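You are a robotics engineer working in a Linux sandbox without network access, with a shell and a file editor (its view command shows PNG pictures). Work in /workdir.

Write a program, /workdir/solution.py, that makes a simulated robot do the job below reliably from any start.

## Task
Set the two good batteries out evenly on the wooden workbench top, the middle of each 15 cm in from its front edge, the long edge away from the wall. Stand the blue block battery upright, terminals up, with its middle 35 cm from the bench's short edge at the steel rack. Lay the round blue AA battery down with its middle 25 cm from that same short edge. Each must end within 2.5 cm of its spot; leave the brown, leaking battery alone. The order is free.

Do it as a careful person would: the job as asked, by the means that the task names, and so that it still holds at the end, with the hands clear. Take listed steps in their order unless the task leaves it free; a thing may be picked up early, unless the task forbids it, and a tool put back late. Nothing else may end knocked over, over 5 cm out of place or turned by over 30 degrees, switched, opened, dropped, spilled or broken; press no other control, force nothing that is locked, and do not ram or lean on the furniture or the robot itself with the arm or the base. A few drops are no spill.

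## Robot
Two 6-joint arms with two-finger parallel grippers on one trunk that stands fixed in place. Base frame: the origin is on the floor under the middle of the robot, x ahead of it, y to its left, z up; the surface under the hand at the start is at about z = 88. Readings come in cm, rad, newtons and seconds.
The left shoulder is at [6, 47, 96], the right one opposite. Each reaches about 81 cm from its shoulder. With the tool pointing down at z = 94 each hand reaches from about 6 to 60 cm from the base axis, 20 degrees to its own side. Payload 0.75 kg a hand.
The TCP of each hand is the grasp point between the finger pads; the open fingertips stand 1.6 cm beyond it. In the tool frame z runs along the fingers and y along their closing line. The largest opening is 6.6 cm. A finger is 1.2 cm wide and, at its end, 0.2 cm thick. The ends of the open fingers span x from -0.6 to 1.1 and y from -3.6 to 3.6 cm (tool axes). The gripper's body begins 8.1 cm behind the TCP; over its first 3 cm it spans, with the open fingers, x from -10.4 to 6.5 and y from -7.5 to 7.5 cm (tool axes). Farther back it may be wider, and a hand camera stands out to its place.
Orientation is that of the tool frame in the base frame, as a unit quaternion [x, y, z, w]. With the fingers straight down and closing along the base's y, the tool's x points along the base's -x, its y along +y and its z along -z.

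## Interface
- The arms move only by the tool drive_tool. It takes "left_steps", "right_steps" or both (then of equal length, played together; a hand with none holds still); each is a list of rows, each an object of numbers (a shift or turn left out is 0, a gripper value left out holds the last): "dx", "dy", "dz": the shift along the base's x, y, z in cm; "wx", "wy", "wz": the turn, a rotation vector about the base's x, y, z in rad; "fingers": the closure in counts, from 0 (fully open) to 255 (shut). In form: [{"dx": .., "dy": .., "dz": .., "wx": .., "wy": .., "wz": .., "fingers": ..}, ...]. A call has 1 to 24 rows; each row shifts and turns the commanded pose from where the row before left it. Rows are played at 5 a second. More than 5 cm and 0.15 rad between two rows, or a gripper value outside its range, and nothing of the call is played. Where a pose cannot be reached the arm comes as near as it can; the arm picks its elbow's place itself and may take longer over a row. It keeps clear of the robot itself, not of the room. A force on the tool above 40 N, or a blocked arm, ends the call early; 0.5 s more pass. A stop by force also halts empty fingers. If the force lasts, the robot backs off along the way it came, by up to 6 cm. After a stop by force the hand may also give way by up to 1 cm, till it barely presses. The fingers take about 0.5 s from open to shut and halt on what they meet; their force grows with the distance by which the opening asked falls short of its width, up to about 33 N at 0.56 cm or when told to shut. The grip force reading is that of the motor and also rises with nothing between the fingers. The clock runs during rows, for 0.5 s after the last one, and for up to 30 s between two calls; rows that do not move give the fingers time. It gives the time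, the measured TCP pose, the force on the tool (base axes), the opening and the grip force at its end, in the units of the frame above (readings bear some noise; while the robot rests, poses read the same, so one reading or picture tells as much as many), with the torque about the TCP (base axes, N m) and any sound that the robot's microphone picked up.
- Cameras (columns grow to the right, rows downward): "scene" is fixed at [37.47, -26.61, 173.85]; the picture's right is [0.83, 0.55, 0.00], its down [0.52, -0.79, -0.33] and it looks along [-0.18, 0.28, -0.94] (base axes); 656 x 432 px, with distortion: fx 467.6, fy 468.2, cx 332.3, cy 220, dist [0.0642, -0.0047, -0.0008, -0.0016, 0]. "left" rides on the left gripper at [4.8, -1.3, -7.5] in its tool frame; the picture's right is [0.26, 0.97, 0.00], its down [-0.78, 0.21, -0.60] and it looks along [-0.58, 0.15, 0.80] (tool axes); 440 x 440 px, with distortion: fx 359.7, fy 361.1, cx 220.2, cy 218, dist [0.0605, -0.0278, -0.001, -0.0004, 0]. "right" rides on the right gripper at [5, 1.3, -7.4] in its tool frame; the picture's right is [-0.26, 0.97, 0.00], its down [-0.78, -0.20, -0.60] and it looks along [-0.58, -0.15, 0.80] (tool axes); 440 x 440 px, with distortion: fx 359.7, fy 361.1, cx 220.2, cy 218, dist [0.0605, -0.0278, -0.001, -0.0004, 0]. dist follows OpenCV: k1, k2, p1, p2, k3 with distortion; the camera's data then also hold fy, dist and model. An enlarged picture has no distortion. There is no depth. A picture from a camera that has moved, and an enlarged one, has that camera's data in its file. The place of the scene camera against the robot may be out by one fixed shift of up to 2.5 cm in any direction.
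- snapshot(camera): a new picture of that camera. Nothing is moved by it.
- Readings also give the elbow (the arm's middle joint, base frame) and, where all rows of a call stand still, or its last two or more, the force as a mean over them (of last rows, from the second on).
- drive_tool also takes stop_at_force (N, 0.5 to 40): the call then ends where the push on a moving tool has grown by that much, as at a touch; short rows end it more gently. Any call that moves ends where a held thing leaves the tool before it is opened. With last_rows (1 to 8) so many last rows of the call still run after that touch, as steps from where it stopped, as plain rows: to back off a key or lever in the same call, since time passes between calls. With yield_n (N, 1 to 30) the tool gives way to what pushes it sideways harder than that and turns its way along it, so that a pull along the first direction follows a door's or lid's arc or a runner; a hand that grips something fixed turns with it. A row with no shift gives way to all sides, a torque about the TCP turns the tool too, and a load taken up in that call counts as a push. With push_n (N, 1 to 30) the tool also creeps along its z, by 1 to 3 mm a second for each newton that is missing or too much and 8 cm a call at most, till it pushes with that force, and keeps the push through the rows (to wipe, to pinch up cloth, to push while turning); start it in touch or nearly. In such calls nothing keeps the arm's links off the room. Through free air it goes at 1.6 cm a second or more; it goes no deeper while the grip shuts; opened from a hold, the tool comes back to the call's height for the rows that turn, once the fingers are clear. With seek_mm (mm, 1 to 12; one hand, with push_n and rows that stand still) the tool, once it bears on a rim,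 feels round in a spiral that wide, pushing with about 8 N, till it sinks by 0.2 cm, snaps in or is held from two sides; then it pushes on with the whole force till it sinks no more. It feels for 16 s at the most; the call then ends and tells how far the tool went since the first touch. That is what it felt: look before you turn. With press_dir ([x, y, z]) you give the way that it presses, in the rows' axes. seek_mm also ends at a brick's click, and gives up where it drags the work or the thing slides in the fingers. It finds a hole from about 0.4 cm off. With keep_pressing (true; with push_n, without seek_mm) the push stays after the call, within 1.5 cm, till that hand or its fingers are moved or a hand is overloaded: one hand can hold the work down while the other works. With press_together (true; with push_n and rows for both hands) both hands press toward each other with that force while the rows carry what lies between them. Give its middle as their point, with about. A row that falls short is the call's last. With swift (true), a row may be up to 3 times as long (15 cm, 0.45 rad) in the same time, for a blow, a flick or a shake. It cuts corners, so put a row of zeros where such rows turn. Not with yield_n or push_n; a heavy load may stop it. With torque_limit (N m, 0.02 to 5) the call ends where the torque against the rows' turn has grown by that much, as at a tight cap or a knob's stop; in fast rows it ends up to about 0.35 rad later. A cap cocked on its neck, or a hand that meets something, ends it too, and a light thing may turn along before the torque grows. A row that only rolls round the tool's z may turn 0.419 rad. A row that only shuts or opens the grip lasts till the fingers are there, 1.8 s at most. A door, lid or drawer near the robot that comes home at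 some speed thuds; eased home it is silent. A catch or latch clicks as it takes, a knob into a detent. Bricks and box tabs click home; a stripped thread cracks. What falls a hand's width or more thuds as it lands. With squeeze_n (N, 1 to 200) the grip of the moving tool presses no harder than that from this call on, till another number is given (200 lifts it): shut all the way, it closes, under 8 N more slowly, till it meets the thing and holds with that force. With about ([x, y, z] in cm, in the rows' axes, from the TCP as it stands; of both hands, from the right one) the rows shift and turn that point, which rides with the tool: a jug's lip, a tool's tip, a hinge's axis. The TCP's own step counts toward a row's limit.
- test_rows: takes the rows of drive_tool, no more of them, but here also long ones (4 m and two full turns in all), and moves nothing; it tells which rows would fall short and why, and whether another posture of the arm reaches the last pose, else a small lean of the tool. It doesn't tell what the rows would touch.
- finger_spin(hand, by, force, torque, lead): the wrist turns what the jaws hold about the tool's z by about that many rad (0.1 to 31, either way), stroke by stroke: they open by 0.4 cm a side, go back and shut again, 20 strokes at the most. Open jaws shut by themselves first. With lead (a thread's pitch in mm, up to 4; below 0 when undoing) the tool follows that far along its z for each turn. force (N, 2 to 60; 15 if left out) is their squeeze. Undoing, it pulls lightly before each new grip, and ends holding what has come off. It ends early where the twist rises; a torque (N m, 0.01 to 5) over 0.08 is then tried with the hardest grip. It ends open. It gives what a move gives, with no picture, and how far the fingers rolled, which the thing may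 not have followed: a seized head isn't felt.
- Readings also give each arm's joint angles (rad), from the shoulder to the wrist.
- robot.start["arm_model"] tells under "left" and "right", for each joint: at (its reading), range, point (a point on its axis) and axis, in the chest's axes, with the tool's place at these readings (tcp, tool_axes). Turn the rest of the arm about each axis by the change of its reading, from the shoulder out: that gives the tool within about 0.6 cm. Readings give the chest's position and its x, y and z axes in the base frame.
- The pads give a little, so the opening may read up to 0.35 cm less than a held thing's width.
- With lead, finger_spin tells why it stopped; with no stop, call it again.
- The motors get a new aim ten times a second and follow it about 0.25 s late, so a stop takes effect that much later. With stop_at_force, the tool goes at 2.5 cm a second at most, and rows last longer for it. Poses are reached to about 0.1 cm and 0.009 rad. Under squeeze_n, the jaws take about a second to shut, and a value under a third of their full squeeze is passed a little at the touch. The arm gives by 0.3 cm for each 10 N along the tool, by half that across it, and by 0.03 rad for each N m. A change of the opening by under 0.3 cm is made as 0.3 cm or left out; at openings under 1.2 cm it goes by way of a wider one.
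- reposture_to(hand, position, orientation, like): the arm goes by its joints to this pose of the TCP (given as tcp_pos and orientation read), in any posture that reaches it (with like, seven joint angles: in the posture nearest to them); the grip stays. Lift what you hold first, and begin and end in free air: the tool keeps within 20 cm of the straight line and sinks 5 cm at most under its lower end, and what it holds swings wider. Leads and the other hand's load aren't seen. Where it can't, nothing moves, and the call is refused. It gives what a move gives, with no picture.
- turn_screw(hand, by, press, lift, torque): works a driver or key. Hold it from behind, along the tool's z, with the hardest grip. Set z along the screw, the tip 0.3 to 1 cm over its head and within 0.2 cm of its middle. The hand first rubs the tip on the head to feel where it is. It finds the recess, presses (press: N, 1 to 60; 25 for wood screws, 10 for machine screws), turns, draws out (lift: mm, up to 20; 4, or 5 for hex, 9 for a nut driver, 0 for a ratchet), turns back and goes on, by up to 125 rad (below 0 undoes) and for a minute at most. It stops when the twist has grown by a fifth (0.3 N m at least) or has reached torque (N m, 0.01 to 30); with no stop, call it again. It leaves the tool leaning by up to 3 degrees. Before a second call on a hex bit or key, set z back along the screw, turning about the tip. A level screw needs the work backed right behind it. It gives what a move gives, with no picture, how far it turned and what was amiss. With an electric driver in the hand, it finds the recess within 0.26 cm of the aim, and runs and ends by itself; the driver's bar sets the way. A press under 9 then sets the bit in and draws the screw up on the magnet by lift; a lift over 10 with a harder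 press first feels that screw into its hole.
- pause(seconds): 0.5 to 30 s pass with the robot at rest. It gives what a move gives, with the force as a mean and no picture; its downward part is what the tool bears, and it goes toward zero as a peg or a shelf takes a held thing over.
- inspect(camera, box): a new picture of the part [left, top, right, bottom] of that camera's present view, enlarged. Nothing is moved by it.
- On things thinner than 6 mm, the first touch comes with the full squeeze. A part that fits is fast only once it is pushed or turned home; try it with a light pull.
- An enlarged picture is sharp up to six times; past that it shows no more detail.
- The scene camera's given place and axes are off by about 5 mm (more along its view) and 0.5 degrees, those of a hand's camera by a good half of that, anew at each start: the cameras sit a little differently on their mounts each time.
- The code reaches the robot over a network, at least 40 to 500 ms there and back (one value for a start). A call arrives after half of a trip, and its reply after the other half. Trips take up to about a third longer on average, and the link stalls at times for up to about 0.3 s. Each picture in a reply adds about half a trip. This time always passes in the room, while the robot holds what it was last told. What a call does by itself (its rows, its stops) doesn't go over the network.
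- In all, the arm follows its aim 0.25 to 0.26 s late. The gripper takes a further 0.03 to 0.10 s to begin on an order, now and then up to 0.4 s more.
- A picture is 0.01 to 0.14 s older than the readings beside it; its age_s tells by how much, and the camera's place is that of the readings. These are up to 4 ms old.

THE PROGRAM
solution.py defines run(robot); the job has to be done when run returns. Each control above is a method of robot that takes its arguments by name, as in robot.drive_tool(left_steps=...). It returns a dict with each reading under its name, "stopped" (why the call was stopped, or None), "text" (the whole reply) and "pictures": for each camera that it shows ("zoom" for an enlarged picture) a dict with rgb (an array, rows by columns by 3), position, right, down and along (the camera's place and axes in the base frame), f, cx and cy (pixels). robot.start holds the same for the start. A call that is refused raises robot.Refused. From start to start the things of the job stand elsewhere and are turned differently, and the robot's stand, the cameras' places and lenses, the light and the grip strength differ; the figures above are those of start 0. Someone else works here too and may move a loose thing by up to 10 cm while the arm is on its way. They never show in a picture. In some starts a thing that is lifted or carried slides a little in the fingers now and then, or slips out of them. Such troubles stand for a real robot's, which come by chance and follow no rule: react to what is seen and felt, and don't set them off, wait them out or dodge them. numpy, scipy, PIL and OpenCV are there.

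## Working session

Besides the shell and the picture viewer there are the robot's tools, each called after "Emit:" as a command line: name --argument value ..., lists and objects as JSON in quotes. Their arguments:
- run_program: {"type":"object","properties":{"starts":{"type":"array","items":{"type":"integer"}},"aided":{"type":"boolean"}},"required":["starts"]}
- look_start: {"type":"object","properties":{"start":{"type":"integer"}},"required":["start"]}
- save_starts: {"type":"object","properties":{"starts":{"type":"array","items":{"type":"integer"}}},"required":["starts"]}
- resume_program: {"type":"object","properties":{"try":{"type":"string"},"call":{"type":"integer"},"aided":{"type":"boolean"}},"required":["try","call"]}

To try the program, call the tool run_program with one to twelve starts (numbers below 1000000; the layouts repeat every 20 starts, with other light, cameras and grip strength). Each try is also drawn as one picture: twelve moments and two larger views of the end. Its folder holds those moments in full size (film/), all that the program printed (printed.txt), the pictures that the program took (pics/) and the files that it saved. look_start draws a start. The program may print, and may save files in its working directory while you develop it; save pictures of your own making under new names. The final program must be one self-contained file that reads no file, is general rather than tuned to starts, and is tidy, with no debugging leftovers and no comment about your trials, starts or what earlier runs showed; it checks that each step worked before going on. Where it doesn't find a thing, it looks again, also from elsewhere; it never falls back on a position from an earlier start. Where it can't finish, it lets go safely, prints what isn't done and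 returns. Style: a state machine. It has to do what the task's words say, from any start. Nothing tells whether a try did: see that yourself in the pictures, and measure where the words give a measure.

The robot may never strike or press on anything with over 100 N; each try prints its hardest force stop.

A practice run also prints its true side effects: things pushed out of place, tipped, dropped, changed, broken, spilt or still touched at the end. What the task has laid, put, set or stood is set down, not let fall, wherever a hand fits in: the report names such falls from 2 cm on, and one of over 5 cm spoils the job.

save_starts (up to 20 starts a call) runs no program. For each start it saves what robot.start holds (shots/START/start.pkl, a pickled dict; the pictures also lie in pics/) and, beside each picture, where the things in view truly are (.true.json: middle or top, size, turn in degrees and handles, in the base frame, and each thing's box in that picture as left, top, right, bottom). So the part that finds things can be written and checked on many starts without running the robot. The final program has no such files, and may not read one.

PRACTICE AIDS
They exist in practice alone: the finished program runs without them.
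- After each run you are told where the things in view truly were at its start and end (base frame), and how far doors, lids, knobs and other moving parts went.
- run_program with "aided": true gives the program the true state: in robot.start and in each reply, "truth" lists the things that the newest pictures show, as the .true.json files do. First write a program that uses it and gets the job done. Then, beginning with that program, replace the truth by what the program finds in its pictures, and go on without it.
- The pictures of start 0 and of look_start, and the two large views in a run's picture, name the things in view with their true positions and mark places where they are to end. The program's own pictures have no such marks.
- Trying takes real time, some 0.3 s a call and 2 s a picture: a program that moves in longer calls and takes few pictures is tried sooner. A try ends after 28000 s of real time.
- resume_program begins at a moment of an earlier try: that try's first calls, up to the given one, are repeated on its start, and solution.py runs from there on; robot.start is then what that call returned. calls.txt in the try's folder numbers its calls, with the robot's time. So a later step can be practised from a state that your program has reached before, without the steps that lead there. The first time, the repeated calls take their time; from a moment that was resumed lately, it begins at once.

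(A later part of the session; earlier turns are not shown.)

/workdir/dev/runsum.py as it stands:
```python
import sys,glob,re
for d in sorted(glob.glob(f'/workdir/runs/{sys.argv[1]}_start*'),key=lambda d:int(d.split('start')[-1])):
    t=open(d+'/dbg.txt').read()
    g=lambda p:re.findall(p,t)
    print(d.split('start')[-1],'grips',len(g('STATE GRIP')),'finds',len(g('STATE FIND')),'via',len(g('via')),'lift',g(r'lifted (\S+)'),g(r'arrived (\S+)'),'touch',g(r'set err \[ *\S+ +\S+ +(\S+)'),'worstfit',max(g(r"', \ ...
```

Emit:
run_program --starts '[1,8,9,14,15,16,17,18,19,4]'

```text
start 1: the program ran to its end; ended at 201 s after 119 calls; force stops 0; side effects: none; picture: runs/009_start1/film.png
truly, at the start (base frame, cm): block battery middle [44.7, 24.8, 90.4], turned -76.0 degrees; aa battery middle [37.1, -22.8, 88.7], turned -30.0 degrees; sponge middle [37.6, 87.0, 89.6]; kitchen scale middle [44.6, 57.0, 88.9], turned -90.0 degrees; leaking dead battery middle [53.0, 8.0, 88.7], turned -90.0 degrees; desk lamp middle [63.7, -21.0, 110.8], turned -110.0 degrees; desk lamp switch middle [68.8, -27.9, 90.2], slid to -0.0 (shut 0.0, open 0.2); insulating tape middle [40.6, 31.0, 88.9], turned -90.0 degrees
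truly, at the end (base frame, cm): block battery middle [42.3, 0.8, 90.4], turned -61.0 degrees; workbench top top [57.6, 45.0, 88.0], turned -90.0 degrees; aa battery middle [42.4, -9.0, 88.7], turned -15.0 degrees; insulating tape middle [40.6, 31.0, 88.9], turned -90.0 degrees; leaking dead battery middle [53.0, 8.0, 88.7], turned -90.0 degrees; right workbench drawer middle [45.3, 9.6, 75.8], slid to 0.0 (shut 0.0, open 38.5)
truly, parts that move: desk lamp switch slides from 0 (shut) to 2 (open) mm: -0 at the start, -0 to -0 on the way, -0 at the end; right workbench drawer slides from 0 (shut) to 385 (open) mm: 0 at the start, 0 to 0 on the way, 0 at the end; kitchen scale tare button slides from 0 (shut) to 2 (open) mm: -0 at the start, -0 to -0 on the way, -0 at the end
The AA battery is in its place.
The block battery is in its place.

start 8: the program ran to its end; ended at 216 s after 120 calls; force stops 0; side effects: none; picture: runs/009_start8/film.png
truly, at the start (base frame, cm): block battery middle [34.9, 18.7, 90.4], turned -35.0 degrees; aa battery middle [29.0, -22.5, 88.7], turned -30.0 degrees; leaking dead battery middle [53.0, 13.0, 88.7], turned -90.0 degrees; insulating tape middle [40.6, 36.0, 88.9], turned -90.0 degrees; right workbench drawer middle [45.3, 14.6, 75.8], slid to 0.0 (shut 0.0, open 38.5); desk lamp middle [63.7, -16.0, 110.8], turned -110.0 degrees
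truly, at the end (base frame, cm): block battery middle [42.5, 5.5, 90.4], turned -43.0 degrees; workbench top top [57.6, 50.0, 88.0], turned -90.0 degrees; aa battery middle [42.4, -4.4, 88.7], turned -14.0 degrees; insulating tape middle [40.6, 36.0, 88.9], turned -90.0 degrees; leaking dead battery middle [53.0, 13.0, 88.7], turned -90.0 degrees; kitchen scale tare button middle [36.0, 56.5, 89.9], slid to -0.0 (shut 0.0, open 0.2); right workbench drawer middle [45.3, 14.6, 75.8], slid to 0.0 (shut 0.0, open 38.5)
truly, parts that move: right workbench drawer slides from 0 (shut) to 385 (open) mm: 0 at the start, 0 to 0 on the way, 0 at the end; kitchen scale tare button slides from 0 (shut) to 2 (open) mm: -0 at the start, -0 to -0 on the way, -0 at the end; desk lamp switch slides from 0 (shut) to 2 (open) mm: -0 at the start, -0 to -0 on the way, -0 at the end
The AA battery is in its place.
The block battery is in its place.

start 9: the program ran to its end; ended at 191 s after 125 calls; force stops 0; side effects: none; picture: runs/009_start9/film.png
truly, at the start (base frame, cm): block battery middle [42.5, 20.1, 90.4], turned 88.0 degrees; aa battery middle [29.3, -19.9, 88.7], turned -30.0 degrees; leaking dead battery middle [48.0, 13.0, 88.7], turned -90.0 degrees; insulating tape middle [35.6, 36.0, 88.9], turned -90.0 degrees; desk lamp middle [58.7, -16.0, 110.8], turned -110.0 degrees; desk lamp switch middle [63.8, -22.9, 90.2], slid to -0.0 (shut 0.0, open 0.2)
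truly, at the end (base frame, cm): block battery middle [37.3, 5.6, 90.4], turned 74.0 degrees; aa battery middle [37.3, -4.6, 88.7], turned -75.0 degrees; insulating tape middle [35.6, 36.0, 88.9], turned -90.0 degrees; leaking dead battery middle [48.0, 13.0, 88.7], turned -90.0 degrees; right workbench drawer middle [40.3, 14.6, 75.8], slid to 0.0 (shut 0.0, open 38.5); kitchen scale tare button middle [31.0, 56.5, 89.9], slid to -0.0 (shut 0.0, open 0.2); desk lamp middle [58.7, -16.0, 110.8], turned -110.0 degrees
truly, parts that move: desk lamp switch slides from 0 (shut) to 2 (open) mm: -0 at the start, -0 to -0 on the way, -0 at the end; kitchen scale tare button slides from 0 (shut) to 2 (open) mm: -0 at the start, -0 to -0 on the way, -0 at the end; right workbench drawer slides from 0 (shut) to 385 (open) mm: 0 at the start, 0 to 0 on the way, 0 at the end
APPROACH: the AA battery is not where it was
The AA battery is in its place.
The block battery is in its place.

start 14: the program ran to its end; ended at 182 s after 120 calls; force stops 0; side effects: none; picture: runs/009_start14/film.png
truly, at the start (base frame, cm): block battery middle [28.4, 11.0, 90.4], turned -21.0 degrees; workbench top top [57.6, 45.0, 88.0], turned -90.0 degrees; aa battery middle [38.1, -29.0, 88.7], turned -30.0 degrees; leaking dead battery middle [53.0, 8.0, 88.7], turned -90.0 degrees; insulating tape middle [40.6, 31.0, 88.9], turned -90.0 degrees; desk lamp middle [63.7, -21.0, 110.8], turned -110.0 degrees; right workbench drawer middle [45.3, 9.6, 75.8], slid to 0.0 (shut 0.0, open 38.5); desk lamp switch middle [68.8, -27.9, 90.2], slid to -0.0 (shut 0.0, open 0.2)
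truly, at the end (base frame, cm): block battery middle [42.3, 0.5, 90.4], turned -45.0 degrees; workbench top top [57.6, 45.0, 88.0], turned -90.0 degrees; aa battery middle [42.2, -9.3, 88.7], turned -15.0 degrees; insulating tape middle [40.6, 31.0, 88.9], turned -90.0 degrees; kitchen scale tare button middle [36.0, 51.5, 89.9], slid to -0.0 (shut 0.0, open 0.2); leaking dead battery middle [53.0, 8.0, 88.7], turned -90.0 degrees; right workbench drawer middle [45.3, 9.6, 75.8], slid to 0.0 (shut 0.0, open 38.5); kitchen scale middle [44.6, 57.0, 88.9], turned -90.0 degrees
truly, parts that move: right workbench drawer slides from 0 (shut) to 385 (open) mm: 0 at the start, 0 to 0 on the way, 0 at the end; desk lamp switch slides from 0 (shut) to 2 (open) mm: -0 at the start, -0 to -0 on the way, -0 at the end; kitchen scale tare button slides from 0 (shut) to 2 (open) mm: -0 at the start, -0 to -0 on the way, -0 at the end
The AA battery is in its place.
The block battery is in its place.

start 15: the program ran to its end; ended at 235 s after 123 calls; force stops 0; side effects: none; picture: runs/009_start15/film.png
truly, at the start (base frame, cm): block battery middle [41.4, 15.5, 90.4], turned -38.0 degrees; aa battery middle [33.7, -22.3, 88.7], turned -30.0 degrees; sponge middle [32.6, 82.0, 89.6]; kitchen scale middle [39.6, 52.0, 88.9], turned -90.0 degrees; desk lamp middle [58.7, -26.0, 110.8], turned -110.0 degrees; leaking dead battery middle [48.0, 3.0, 88.7], turned -90.0 degrees; third right parts cabinet drawer middle [74.1, 81.5, 98.2], slid to 0.0 (shut 0.0, open 12.5); desk lamp switch middle [63.8, -32.9, 90.2], slid to -0.0 (shut 0.0, open 0.2); bottom right parts cabinet drawer middle [74.1, 81.5, 90.9], slid to 0.0 (shut 0.0, open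 12.5); radio middle [73.8, 48.1, 97.6], turned -86.0 degrees; insulating tape middle [35.6, 26.0, 88.9], turned -90.0 degrees
truly, at the end (base frame, cm): block battery middle [37.4, -4.4, 90.4], turned -60.0 degrees; workbench top top [52.6, 40.0, 88.0], turned -90.0 degrees; aa battery middle [37.4, -13.9, 88.7], turned -15.0 degrees; insulating tape middle [35.6, 26.0, 88.9], turned -90.0 degrees; leaking dead battery middle [48.0, 3.0, 88.7], turned -90.0 degrees; right workbench drawer middle [40.3, 4.6, 75.8], slid to 0.0 (shut 0.0, open 38.5); desk lamp middle [58.7, -26.0, 110.8], turned -110.0 degrees
truly, parts that move: third right parts cabinet drawer slides from 0 (shut) to 125 (open) mm: 0 at the start, 0 to 0 on the way, 0 at the end; desk lamp switch slides from 0 (shut) to 2 (open) mm: -0 at the start, -0 to -0 on the way, -0 at the end; bottom right parts cabinet drawer slides from 0 (shut) to 125 (open) mm: 0 at the start, 0 to 0 on the way, 0 at the end; kitchen scale tare button slides from 0 (shut) to 2 (open) mm: -0 at the start, -0 to -0 on the way, -0 at the end; right workbench drawer slides from 0 (shut) to 385 (open) mm: 0 at the start, 0 to 0 on the way, 0 at the end
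The block battery slid in the fingers.
The AA battery is in its place.
The block battery is in its place.

start 16: the program ran to its end; ended at 188 s after 120 calls; force stops 0; side effects: none; picture: runs/009_start16/film.png
truly, at the start (base frame, cm): block battery middle [36.0, 21.6, 90.4], turned 113.0 degrees; workbench top top [52.6, 45.0, 88.0], turned -90.0 degrees; aa battery middle [28.0, -23.1, 88.7], turned -30.0 degrees; leaking dead battery middle [48.0, 8.0, 88.7], turned -90.0 degrees; insulating tape middle [35.6, 31.0, 88.9], turned -90.0 degrees; desk lamp middle [58.7, -21.0, 110.8], turned -110.0 degrees; desk lamp switch middle [63.8, -27.9, 90.2], slid to -0.0 (shut 0.0, open 0.2)
truly, at the end (base frame, cm): block battery middle [37.7, 0.2, 90.4], turned 105.0 degrees; workbench top top [52.6, 45.0, 88.0], turned -90.0 degrees; aa battery middle [37.5, -9.1, 88.7], turned -29.0 degrees; insulating tape middle [35.6, 31.0, 88.9], turned -90.0 degrees; leaking dead battery middle [48.0, 8.0, 88.7], turned -90.0 degrees; kitchen scale middle [39.6, 57.0, 88.9], turned -90.0 degrees; desk lamp middle [58.7, -21.0, 110.8], turned -110.0 degrees; desk lamp switch middle [63.8, -27.9, 90.2], slid to -0.0 (shut 0.0, open 0.2)
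truly, parts that move: desk lamp switch slides from 0 (shut) to 2 (open) mm: -0 at the start, -0 to -0 on the way, -0 at the end; kitchen scale tare button slides from 0 (shut) to 2 (open) mm: -0 at the start, -0 to -0 on the way, -0 at the end
The block battery slid in the fingers.
The AA battery is in its place.
The block battery is in its place.

start 17: the program ran to its end; ended at 184 s after 119 calls; force stops 0; side effects: none; picture: runs/009_start17/film.png
truly, at the start (base frame, cm): block battery middle [41.8, 9.5, 90.4], turned -83.0 degrees; workbench top top [52.6, 45.0, 88.0], turned -90.0 degrees; aa battery middle [25.4, -25.7, 88.7], turned -30.0 degrees; leaking dead battery middle [48.0, 8.0, 88.7], turned -90.0 degrees; insulating tape middle [35.6, 31.0, 88.9], turned -90.0 degrees; desk lamp middle [58.7, -21.0, 110.8], turned -110.0 degrees; desk lamp switch middle [63.8, -27.9, 90.2], slid to -0.0 (shut 0.0, open 0.2); battery bin middle [67.6, 18.0, 94.2], turned -90.0 degrees
truly, at the end (base frame, cm): block battery middle [37.4, 0.7, 90.4], turned -89.0 degrees; workbench top top [52.6, 45.0, 88.0], turned -90.0 degrees; aa battery middle [37.3, -9.1, 88.7], turned -14.0 degrees; insulating tape middle [35.6, 31.0, 88.9], turned -90.0 degrees; kitchen scale tare button middle [31.0, 51.5, 89.9], slid to -0.0 (shut 0.0, open 0.2); leaking dead battery middle [48.0, 8.0, 88.7], turned -90.0 degrees; right workbench drawer middle [40.3, 9.6, 75.8], slid to 0.0 (shut 0.0, open 38.5); kitchen scale middle [39.6, 57.0, 88.9], turned -90.0 degrees; desk lamp middle [58.7, -21.0, 110.8], turned -110.0 degrees
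truly, parts that move: desk lamp switch slides from 0 (shut) to 2 (open) mm: -0 at the start, -0 to -0 on the way, -0 at the end; kitchen scale tare button slides from 0 (shut) to 2 (open) mm: -0 at the start, -0 to -0 on the way, -0 at the end; right workbench drawer slides from 0 (shut) to 385 (open) mm: 0 at the start, 0 to 0 on the way, 0 at the end; radio tuning knob turns from 0 (shut) to 270 (open) degrees: 0 at the start, 0 to 0 on the way, 0 at the end
The AA battery is in its place.
The block battery is in its place.

start 18: the program ran to its end; ended at 205 s after 127 calls; force stops 0; side effects: none; picture: runs/009_start18/film.png
truly, at the start (base frame, cm): block battery middle [47.5, 21.1, 90.4], turned -144.0 degrees; workbench top top [57.6, 40.0, 88.0], turned -90.0 degrees; aa battery middle [29.6, -21.2, 88.7], turned -30.0 degrees; sponge middle [37.6, 82.0, 89.6]; kitchen scale middle [44.6, 52.0, 88.9], turned -90.0 degrees; desk lamp middle [63.7, -26.0, 110.8], turned -110.0 degrees; leaking dead battery middle [53.0, 3.0, 88.7], turned -90.0 degrees; desk lamp switch middle [68.8, -32.9, 90.2], slid to -0.0 (shut 0.0, open 0.2); right workbench drawer middle [45.3, 4.6, 75.8], slid to 0.0 (shut 0.0, open 38.5)
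truly, at the end (base frame, cm): block battery middle [42.2, -4.5, 90.4], turned -149.0 degrees; workbench top top [57.6, 40.0, 88.0], turned -90.0 degrees; aa battery middle [42.4, -14.0, 88.7], turned -29.0 degrees; insulating tape middle [40.6, 26.0, 88.9], turned -90.0 degrees; kitchen scale middle [44.6, 52.0, 88.9], turned -90.0 degrees; leaking dead battery middle [53.0, 3.0, 88.7], turned -90.0 degrees; right workbench drawer middle [45.3, 4.6, 75.8], slid to 0.0 (shut 0.0, open 38.5)
truly, parts that move: desk lamp switch slides from 0 (shut) to 2 (open) mm: -0 at the start, -0 to -0 on the way, -0 at the end; right workbench drawer slides from 0 (shut) to 385 (open) mm: 0 at the start, 0 to 0 on the way, 0 at the end; kitchen scale tare button slides from 0 (shut) to 2 (open) mm: -0 at the start, -0 to -0 on the way, -0 at the end
The AA battery is in its place.
The block battery is in its place.

start 19: the program ran to its end; ended at 210 s after 127 calls; force stops 0; side effects: none; picture: runs/009_start19/film.png
truly, at the start (base frame, cm): block battery middle [38.6, 13.9, 90.4], turned -13.0 degrees; workbench top top [52.6, 45.0, 88.0], turned -90.0 degrees; aa battery middle [25.7, -27.6, 88.7], turned -30.0 degrees; leaking dead battery middle [48.0, 8.0, 88.7], turned -90.0 degrees; insulating tape middle [35.6, 31.0, 88.9], turned -90.0 degrees; desk lamp middle [58.7, -21.0, 110.8], turned -110.0 degrees; desk lamp switch middle [63.8, -27.9, 90.2], slid to -0.0 (shut 0.0, open 0.2); battery bin middle [67.6, 18.0, 94.2], turned -90.0 degrees
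truly, at the end (base frame, cm): block battery middle [37.2, 0.6, 90.4], turned -30.0 degrees; workbench top top [52.6, 45.0, 88.0], turned -90.0 degrees; aa battery middle [37.4, -9.7, 88.7], turned -90.0 degrees; insulating tape middle [35.6, 31.0, 88.9], turned -90.0 degrees; leaking dead battery middle [48.0, 8.0, 88.7], turned -90.0 degrees; kitchen scale middle [39.6, 57.0, 88.9], turned -90.0 degrees; desk lamp middle [58.7, -21.0, 110.8], turned -110.0 degrees
truly, parts that move: desk lamp switch slides from 0 (shut) to 2 (open) mm: -0 at the start, -0 to -0 on the way, -0 at the end; radio tuning knob turns from 0 (shut) to 270 (open) degrees: 0 at the start, 0 to 0 on the way, 0 at the end; right workbench drawer slides from 0 (shut) to 385 (open) mm: 0 at the start, 0 to 0 on the way, 0 at the end; radio volume knob turns from 0 (shut) to 270 (open) degrees: 0 at the start, 0 to 0 on the way, 0 at the end
APPROACH: the AA battery is not where it was
The AA battery is in its place.
The block battery is in its place.

start 4: the program ran to its end; ended at 203 s after 122 calls; force stops 0; side effects: none; picture: runs/009_start4/film.png
truly, at the start (base frame, cm): block battery middle [30.9, 10.8, 90.4], turned 121.0 degrees; aa battery middle [30.7, -23.1, 88.7], turned -30.0 degrees; leaking dead battery middle [48.0, 8.0, 88.7], turned -90.0 degrees; insulating tape middle [35.6, 31.0, 88.9], turned -90.0 degrees; desk lamp middle [58.7, -21.0, 110.8], turned -110.0 degrees; battery bin middle [67.6, 18.0, 94.2], turned -90.0 degrees
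truly, at the end (base frame, cm): block battery middle [37.5, 0.6, 90.4], turned 120.0 degrees; workbench top top [52.6, 45.0, 88.0], turned -90.0 degrees; aa battery middle [37.2, -9.5, 88.7], turned -14.0 degrees; insulating tape middle [35.6, 31.0, 88.9], turned -90.0 degrees; leaking dead battery middle [48.0, 8.0, 88.7], turned -90.0 degrees; right workbench drawer middle [40.3, 9.6, 75.8], slid to 0.0 (shut 0.0, open 38.5); desk lamp middle [58.7, -21.0, 110.8], turned -110.0 degrees
truly, parts that move: desk lamp switch slides from 0 (shut) to 2 (open) mm: -0 at the start, -0 to -0 on the way, -0 at the end; right workbench drawer slides from 0 (shut) to 385 (open) mm: 0 at the start, 0 to 0 on the way, 0 at the end
The AA battery is in its place.
The block battery is in its place.
```

```bash
cd /workdir && ls parts dev && wc -l parts/* && python dev/runsum.py 009
```

```text
dev:
a1.py
a2.py
a3.py
a4.py
a5.py
all.py
build.sh
cal0.py
cal1.py
cal2.py
cal_0.pkl
cal_1.pkl
cal_10.pkl
cal_13.pkl
cal_16.pkl
cal_18.pkl
cal_2.pkl
cal_3.pkl
cal_5.pkl
cal_7.pkl
cal_8.pkl
cal_9.pkl
callib.py
common.py
devtail.py
ed.py
explib.py
held.pkl
m0.png
m1.png
m2.png
m3.png
mont.py
ms_003_start0_right.pkl
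ms_004_start8_left.pkl
ms_004_start8_right.pkl
off.py
pics.py
runsum.py
summ.py
survey_exp.py
t.png
t1.py
t10.py
t2.py
t3.py
t4.py
t5.py
t6.py
t7.py
t8.py
t9.py
x_0_0.pkl
x_0_11.pkl
x_8_0.pkl
x_8_11.pkl

parts:
p1_head.py
p2_geom.py
p3_arm.py
p4_view.py
p5_cal.py
p6_bench.py
p7_batt.py
p8_obst.py
p9_plan.py
pa_job.py
   43 parts/p1_head.py
  106 parts/p2_geom.py
  131 parts/p3_arm.py
   98 parts/p4_view.py
  101 parts/p5_cal.py
   68 parts/p6_bench.py
  227 parts/p7_batt.py
  123 parts/p8_obst.py
  148 parts/p9_plan.py
  322 parts/pa_job.py
 1367 total
1 grips 2 finds 4 via 0 lift ['2.79', '2.28'] ['3.99', '3.53'] touch ['0.05', '-0.04'] worstfit 0.06 again 0.06 []
4 grips 2 finds 4 via 0 lift ['3.02', '2.89'] ['3.96', '4.08'] touch ['-0.', '0.2'] worstfit 0.05 again 0.05 []
8 grips 2 finds 4 via 0 lift ['3.19', '3.46'] ['3.93', '4.61'] touch ['-0.05', '0.09'] worstfit 0.06 again 0.06 []
9 grips 2 finds 5 via 0 lift ['2.54', '2.19'] ['3.93', '3.83'] touch ['0.12', '-0.01'] worstfit 0.11 again 0.05 ['APPROACH: the AA battery is not where it was']
14 grips 2 finds 4 via 0 lift ['3.45', '2.77'] ['4.48', '3.83'] touch ['0.12', '-0.29'] worstfit 0.08 again 0.85 []
15 grips 2 finds 4 via 1 lift ['2.72', '2.00'] ['3.82', '3.68'] touch ['-0.01', '-0.6'] worstfit 1.19 again 0.06 ['The block battery slid in the fingers.']
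16 grips 2 finds 4 via 0 lift ['3.30', '2.94'] ['3.90', '3.78'] touch ['-0.04', '-0.36'] worstfit 0.05 again 0.04 ['The block battery slid in the fingers.']
17 grips 2 finds 4 via 0 lift ['3.19', '2.16'] ['3.62', '3.86'] touch ['-0.04', '0.23'] worstfit 0.07 again 0.06 []
18 grips 2 finds 4 via 0 lift ['3.05', '2.55'] ['3.97', '4.11'] touch ['0.19', '0.22'] worstfit 0.97 again 0.05 []
19 grips 2 finds 5 via 0 lift ['3.00', '2.62'] ['4.01', '4.07'] touch ['0.28', '0.19'] worstfit 0.06 again 0.08 ['APPROACH: the AA battery is not where it was']
```

```bash
cd /workdir && cat parts/pa_*.py dev/devtail.py
```

```text
# ------------------------------------------------------------------- the job

MOST_STEPS = 250
MOST_TROUBLES = 10
MOST_GRIPS = 10


class State(enum.Enum):
    SURVEY = enum.auto()
    CHOOSE = enum.auto()
    FIND = enum.auto()
    PLAN = enum.auto()
    APPROACH = enum.auto()
    GRIP = enum.auto()
    CARRY = enum.auto()
    SET_DOWN = enum.auto()
    CHECK = enum.auto()
    RECOVER = enum.auto()
    END = enum.auto()


class Job:
    """The state machine: each state's method does one step, checks it and names the next."""

    def __init__(self, robot):
        self.arms = [Arm(robot, side) for side in ("right", "left")]
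        self.busy_arm = None            # the arm that is away from its rest
        self.bench = self.clutter = self.red_points = None
        self.kind = self.transfer = None
        self.last_seen = {}             # kind: Battery
        self.settled = set()            # the kinds measured in their place
        self.troubles, self.grips, self.doubts = Counter(), Counter(), Counter()

    def run(self):
        state = State.SURVEY
        for _ in range(MOST_STEPS):
            if state is State.END:
                break
            try:
                DEBUG("STATE", state.name, self.kind and self.kind.name)
                state = getattr(self, state.name.lower())()
            except Trouble as trouble:
                print(f"{state.name}: {trouble}")
                self.troubles[self.kind] += 1
                state = State.RECOVER if self.troubles[self.kind] <= MOST_TROUBLES + 2 else State.END
        self.finish()

    def finish(self):
        try:
            self.free_hand()
            self.rest()
        except Trouble as trouble:
            print(f"The hands are not at rest: {trouble}")
        for kind in KINDS:
            print(f"The {kind.name} is {'' if kind in self.settled else 'NOT '}in its place.")

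    # ---- states

    def survey(self):
        """Look the bench over; calibrate the arms, find the edges and the obstacles."""
        offset = self.troubles[None] * np.array([-1.5, 0.0, 1.0])
        for arm in self.arms:
            arm.errors = np.zeros_like(arm.errors)
            arm.set_opening(FULL_OPENING)
            first = shifted(SURVEY[arm.side][0], offset)
            arm.nudge(np.array([min(first[0, 3] - arm.pose()[0, 3], 0.0), 0.0, 0.0]))
            arm.move(first)
        views = []
        for arm in self.arms:
            for pose in SURVEY[arm.side] + [REST[arm.side]]:
                arm.move(shifted(pose, offset))
                views.append(arm.look())
            learn_finger_mask(arm, views)
        self.bench = find_bench(views, calibrate(self.arms, views, BENCH_HEIGHT_GUESS))
        self.red_points, self.clutter = red_things(views, self.bench.height), Clutter(self.bench)
        for view in views:
            self.clutter.add(view)
        self.recognise(views)
        DEBUG("bench", self.bench.pose[:3, 3], np.degrees(heading(self.bench.pose[:3, 0])))
        return State.CHOOSE

    def choose(self):
        """Take on the next battery; one that keeps giving trouble lets the other go first."""
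        to_do = [kind for kind in KINDS if kind not in self.settled
                 and self.troubles[kind] < MOST_TROUBLES and self.grips[kind] < MOST_GRIPS]
        if not to_do:
            return State.CHECK
        self.kind = min(to_do, key=lambda kind: self.troubles[kind] // 3)
        return State.FIND

    def find(self):
        """Measure the battery from close by; search the bench if it is not where it was."""
        for place in self.places_to_search():
            battery = self.examine(place)
            if battery is None:
                continue
            limit = GOOD_ENOUGH if self.grips[self.kind] < 4 else TOLERANCE - 0.8
            if battery.right_way_up and battery.distance(self.bench.spot(self.kind)) < limit:
                self.settled.add(self.kind)
                return State.CHOOSE
            return State.PLAN if self.grips[self.kind] < MOST_GRIPS else State.CHOOSE
        self.troubles[self.kind] += MOST_TROUBLES // 2 - 1
        raise Trouble(f"the {self.kind.name} is nowhere to be seen")

    def plan(self):
        """Go straight to the spot or right beside it, else by way of a stopover."""
        battery, spot = self.last_seen[self.kind], self.bench.spot(self.kind)
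        spaces = [self.space(arm, without=self.kind) for arm in self.arms]
        stopovers = [spot] + [self.bench.point(9.0, from_end) for from_end in (20.0, 35.0, 50.0)]
        beside = spot + 0.7 * GOOD_ENOUGH * np.c_[DIRECTIONS[::4], np.zeros(6)]
        transfer = (direct_transfer(spaces, battery, [spot])
                    or direct_transfer(spaces, battery, beside)
                    or relay_transfer(spaces, battery, stopovers, spot))
        if transfer is None:
            raise Trouble(f"no hand can bring the {self.kind.name} to its spot")
        self.transfer = transfer
        DEBUG("plan", self.transfer.arm.side, self.transfer.width, round(self.transfer.cost, 2), [(p[:3, 3].round(1), round(np.degrees(heading(p[:3, 1])) - 90), round(-np.degrees(np.arcsin(p[2, 0])))) for p in (self.transfer.grip, self.transfer.release)])
        return State.APPROACH

    def approach(self):
        """Hover over the battery and make sure that it is still there."""
        transfer, battery = self.transfer, self.transfer.battery
        self.travel(transfer.arm, over(transfer.grip, battery))
        seen = found_again(battery, self.look(transfer.arm), self.bench)
        if seen is None:
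            raise Trouble(f"the {self.kind.name} is not where it was")
        shift = seen.middle - battery.middle
        self.transfer = replace(transfer, grip=shifted(transfer.grip, shift),
                                battery=Battery(self.kind, shifted(battery.pose, shift)))
        return State.GRIP

    def grip(self):
        transfer, arm = self.transfer, self.transfer.arm
        self.grips[self.kind] += 1
        arm.set_opening(transfer.opening)
        if arm.lower(transfer.grip) and arm.pose()[2, 3] > transfer.grip[2, 3] + 0.6:
            raise Trouble("the fingers met something on the way down")
        if not blue_between_fingers(arm.look()).any():
            raise Trouble(f"the {self.kind.name} is not between the fingers")
        arm.set_opening(0.0)
        self.transfer = replace(transfer, grip=arm.pose())
        self.check_hold()
        DEBUG("grip err", np.round(difference(arm.pose(), transfer.grip), 2).ravel(), arm.read("width"), arm.read("contact_force"))
        arm.move(shifted(transfer.grip, CARRY * UP), pace=0.4)
        self.follow_slide()
        return State.CARRY

    def carry(self):
        transfer, arm = self.transfer, self.transfer.arm
        DEBUG("  lifted %.2f" % (transfer.carried(arm.pose()).corners()[:, 2].min() - self.bench.height))
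        self.travel(arm, shifted(transfer.release, CARRY * UP), transfer.load())
        DEBUG("  arrived %.2f" % (transfer.carried(arm.pose()).corners()[:, 2].min() - self.bench.height))
        self.follow_slide()
        return State.SET_DOWN

    def set_down(self):
        """Lower the battery until the bench bears it, and only then let go."""
        arm = self.transfer.arm
        for _ in range(3):
            if not arm.lower(self.transfer.release, beyond=2.0):
                raise Trouble("the bench is not felt")
            DEBUG("set err", np.round(difference(arm.pose(), self.transfer.release), 2).ravel())
            if not self.follow_slide():
                break
        self.last_seen[self.kind] = self.transfer.goal
        self.let_go()
        self.withdraw()
        return State.FIND

    def check(self):
        """With both hands at rest, see that the batteries are still where they were measured."""
        self.rest()
        views = [self.look(arm) for arm in self.arms]
        gone = {kind for kind in self.settled if self.doubts[kind] < 2
                and not any(found_again(self.last_seen[kind], view, self.bench) for view in views)}
        self.settled -= gone
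        self.doubts.update(gone)
        return State.CHOOSE if gone else State.END

    def recover(self):
        if self.bench is None:
            return State.SURVEY if self.troubles[None] < 3 else State.END
        self.free_hand()
        return State.CHOOSE

    # ---- seeing

    def look(self, arm):
        view = arm.look()
        self.clutter.add(view)
        return view

    def recognise(self, views):
        """The batteries that at least two of these views show alike."""
        groups = [blobs[:4] for blobs in sightings(views, self.bench) if len(blobs) >= 2]
        batteries = [identify(blobs, self.bench.height) for blobs in groups]
        DEBUG("  seen", [(b.kind.name[:2], b.rest_axis, round(b.misfit, 2), self.bench.local(b.middle)[:2].round(2), b.pose[:3, 2].round(1)) for b in batteries])
        seen = {battery.kind: battery for battery in sorted(batteries, key=lambda b: -b.misfit)
                if battery.misfit < GOOD_FIT and battery.kind not in self.settled}
        self.last_seen.update(seen)
        return seen

    def places_to_search(self):
        """Where the battery was last, then all over the bench's front, the nearest first."""
        places = [self.bench.point(from_front, from_end)
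                  for from_front in (8, 26) for from_end in range(8, 80, 16)]
        if self.kind not in self.last_seen:
            return places
        last = self.last_seen[self.kind].middle
        return [last] + sorted(places, key=lambda place: np.linalg.norm(place - last))

    def examine(self, place):
        """Look at a place from several sides, following up any blue patch near it."""
        target = np.r_[place[:2], self.bench.height + 1.5]
        others = [battery for kind, battery in self.last_seen.items() if kind is not self.kind]
        views = []
        for _ in range(5):
            arm, pose = self.next_viewpoint(target, views[-2:])
            if arm is None:
                break
            self.travel(arm, pose)
            views.append(self.look(arm))
            if self.kind in self.recognise(views[-2:]):
                return self.last_seen[self.kind]
            leads = [blob.place for blob in blue_blobs(views[-1], self.bench)
                     if all(other.distance(blob.place) > 2.0 for other in others)]
            if leads:
                target = min(leads, key=lambda lead: np.linalg.norm(lead - target))
            elif len(views) >= 2:
                break
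        return None

    def next_viewpoint(self, target, earlier):
        """An arm and its pose to see the target from another side than the earlier views."""
        arms = sorted(self.arms, key=lambda arm: np.linalg.norm(arm.chain.shoulder - target)
                      - 15.0 * (arm is self.busy_arm))
        for apart, arm, distance in itertools.product((0.9, 0.5), arms, (22.0, 28.0, 36.0)):
            for pose in viewpoints(self.space(arm), target, distance):
                if all(bearing_between(pose, view.tool()) > apart for view in earlier):
                    return arm, pose
        return None, None

    def check_hold(self):
        if abs(self.transfer.arm.read("width") + PAD_GIVE - self.transfer.width) > 0.45:
            raise Trouble(f"the hand does not hold the {self.kind.name}")

    def follow_slide(self):
        """Check the hold; if the battery slid in the fingers, adapt the transfer and say so."""
        self.check_hold()
        view = self.transfer.arm.look()
        slid = slid_in_hand(self.transfer.carried(view.tool()), view)
        if slid is not None:
            print(f"The {self.kind.name} slid in the fingers.")
            self.transfer = self.transfer.regripped(slid, view.tool())
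        return slid is not None

    # ---- moving

    def space(self, arm, without=None):
        """The obstacles for an arm, with the other arm at its rest."""
        clutter, points = self.clutter.points(), [self.red_points]
        for kind, battery in self.last_seen.items():
            inside = np.abs(apply(np.linalg.inv(battery.pose), clutter)) < kind.half_sizes + 0.9
            clutter = clutter[~inside.all(1)]
            if kind is not without:
                corners = battery.corners()
                points.append(np.linspace(corners[::2], corners[1::2], 5).reshape(-1, 3))
        other = next(other for other in self.arms if other is not arm)
        middles, radii = spheres(other, REST[other.side], FULL_OPENING)
        points += [middles + step * radii[:, None] for step in np.r_[np.eye(3), -np.eye(3)]]
        return Space(arm, self.bench.height, np.vstack(points + [clutter]))

    def travel(self, arm, pose, load=None):
        if self.busy_arm is not arm:
            self.rest()
        self.busy_arm = arm
        space = self.space(arm, without=None if load is None else self.kind)
        stops = space.route(arm.pose(), pose, arm.read("width"), load)
        if stops is None:
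            raise Trouble(f"the {arm.side} arm has no clear way")
        if len(stops) > 1:
            DEBUG("  via", [stop[:3, 3].round(1) for stop in stops])
        for stop in stops:
            arm.move(stop, pace=1.0 if load is None else 0.6)

    def rest(self):
        if self.busy_arm is not None:
            self.travel(self.busy_arm, REST[self.busy_arm.side])
            self.busy_arm = None

    def let_go(self):
        """Open only a little at first, so that nothing tips or rolls away."""
        arm = self.transfer.arm
        arm.set_opening(min(arm.read("width") + 0.7, FULL_OPENING))
        arm.set_opening(max(arm.read("width"), self.transfer.opening))

    def withdraw(self):
        """Rise until the fingertips are clear of the battery, then open fully."""
        arm = self.transfer.arm
        tallest = 2 * self.kind.half_sizes[2 if self.kind.stands else 0]
        level = self.bench.height + tallest + HOVER + TIP_LENGTH + SAG
        arm.nudge(max(level - arm.pose()[2, 3], 0.0) * UP, pace=0.5)
        arm.set_opening(FULL_OPENING)

    def free_hand(self):
        """If a hand is in the middle of a transfer, set down what it holds and withdraw it."""
        arm = self.busy_arm
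        if arm is None or self.transfer is None or arm.read("width") > FULL_OPENING - 0.3:
            return
        if arm.gripping:
            arm.set_opening(0.0)
            carried = self.transfer.carried(arm.pose())
            drop = (self.bench.height - carried.corners()[:, 2].min()) * UP
            self.last_seen[self.kind] = Battery(self.kind, shifted(carried.pose, drop))
            if arm.read("width") > 0.8:
                arm.lower(shifted(arm.pose(), drop), beyond=2.0)
                self.let_go()
        self.withdraw()


def run(robot):
    Job(robot).run()


import pickle as _pk, traceback as _tb, time as _time
_LOG=[]; _TXT=open('dbg.txt','w')
np.set_printoptions(precision=2,suppress=True,linewidth=220,legacy='1.25')
def DEBUG(*a): print(*a,file=_TXT,flush=True)
class _Rob:
    def __init__(s,r): s.r=r; s.start=r.start; s.Refused=r.Refused; _LOG.append(('start',{},r.start))
    def __getattr__(s,n):
        def f(**k):
            out=getattr(s.r,n)(**k); _LOG.append((n,k,out))
            if n=='snapshot': DEBUG('  pic',len(_LOG)-1,k['camera'])
            elif out.get('stopped'): DEBUG('  STOP',len(_LOG)-1,out['time_s'],out['stopped'])
            return out
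        return f
_run=run
def run(robot):
    import builtins
    globals()['print']=lambda *a,**k:(builtins.print(*a,**k),k or builtins.print('PRINT',*a,file=_TXT))
    job=Job(_Rob(robot))
    try: job.run()
    except Exception: print(_tb.format_exc())
    _pk.dump(dict(log=_LOG,errors=[a.errors for a in job.arms],masks=[a.finger_mask for a in job.arms],bench=job.bench and job.bench.pose),open('log.pkl','wb'))
```

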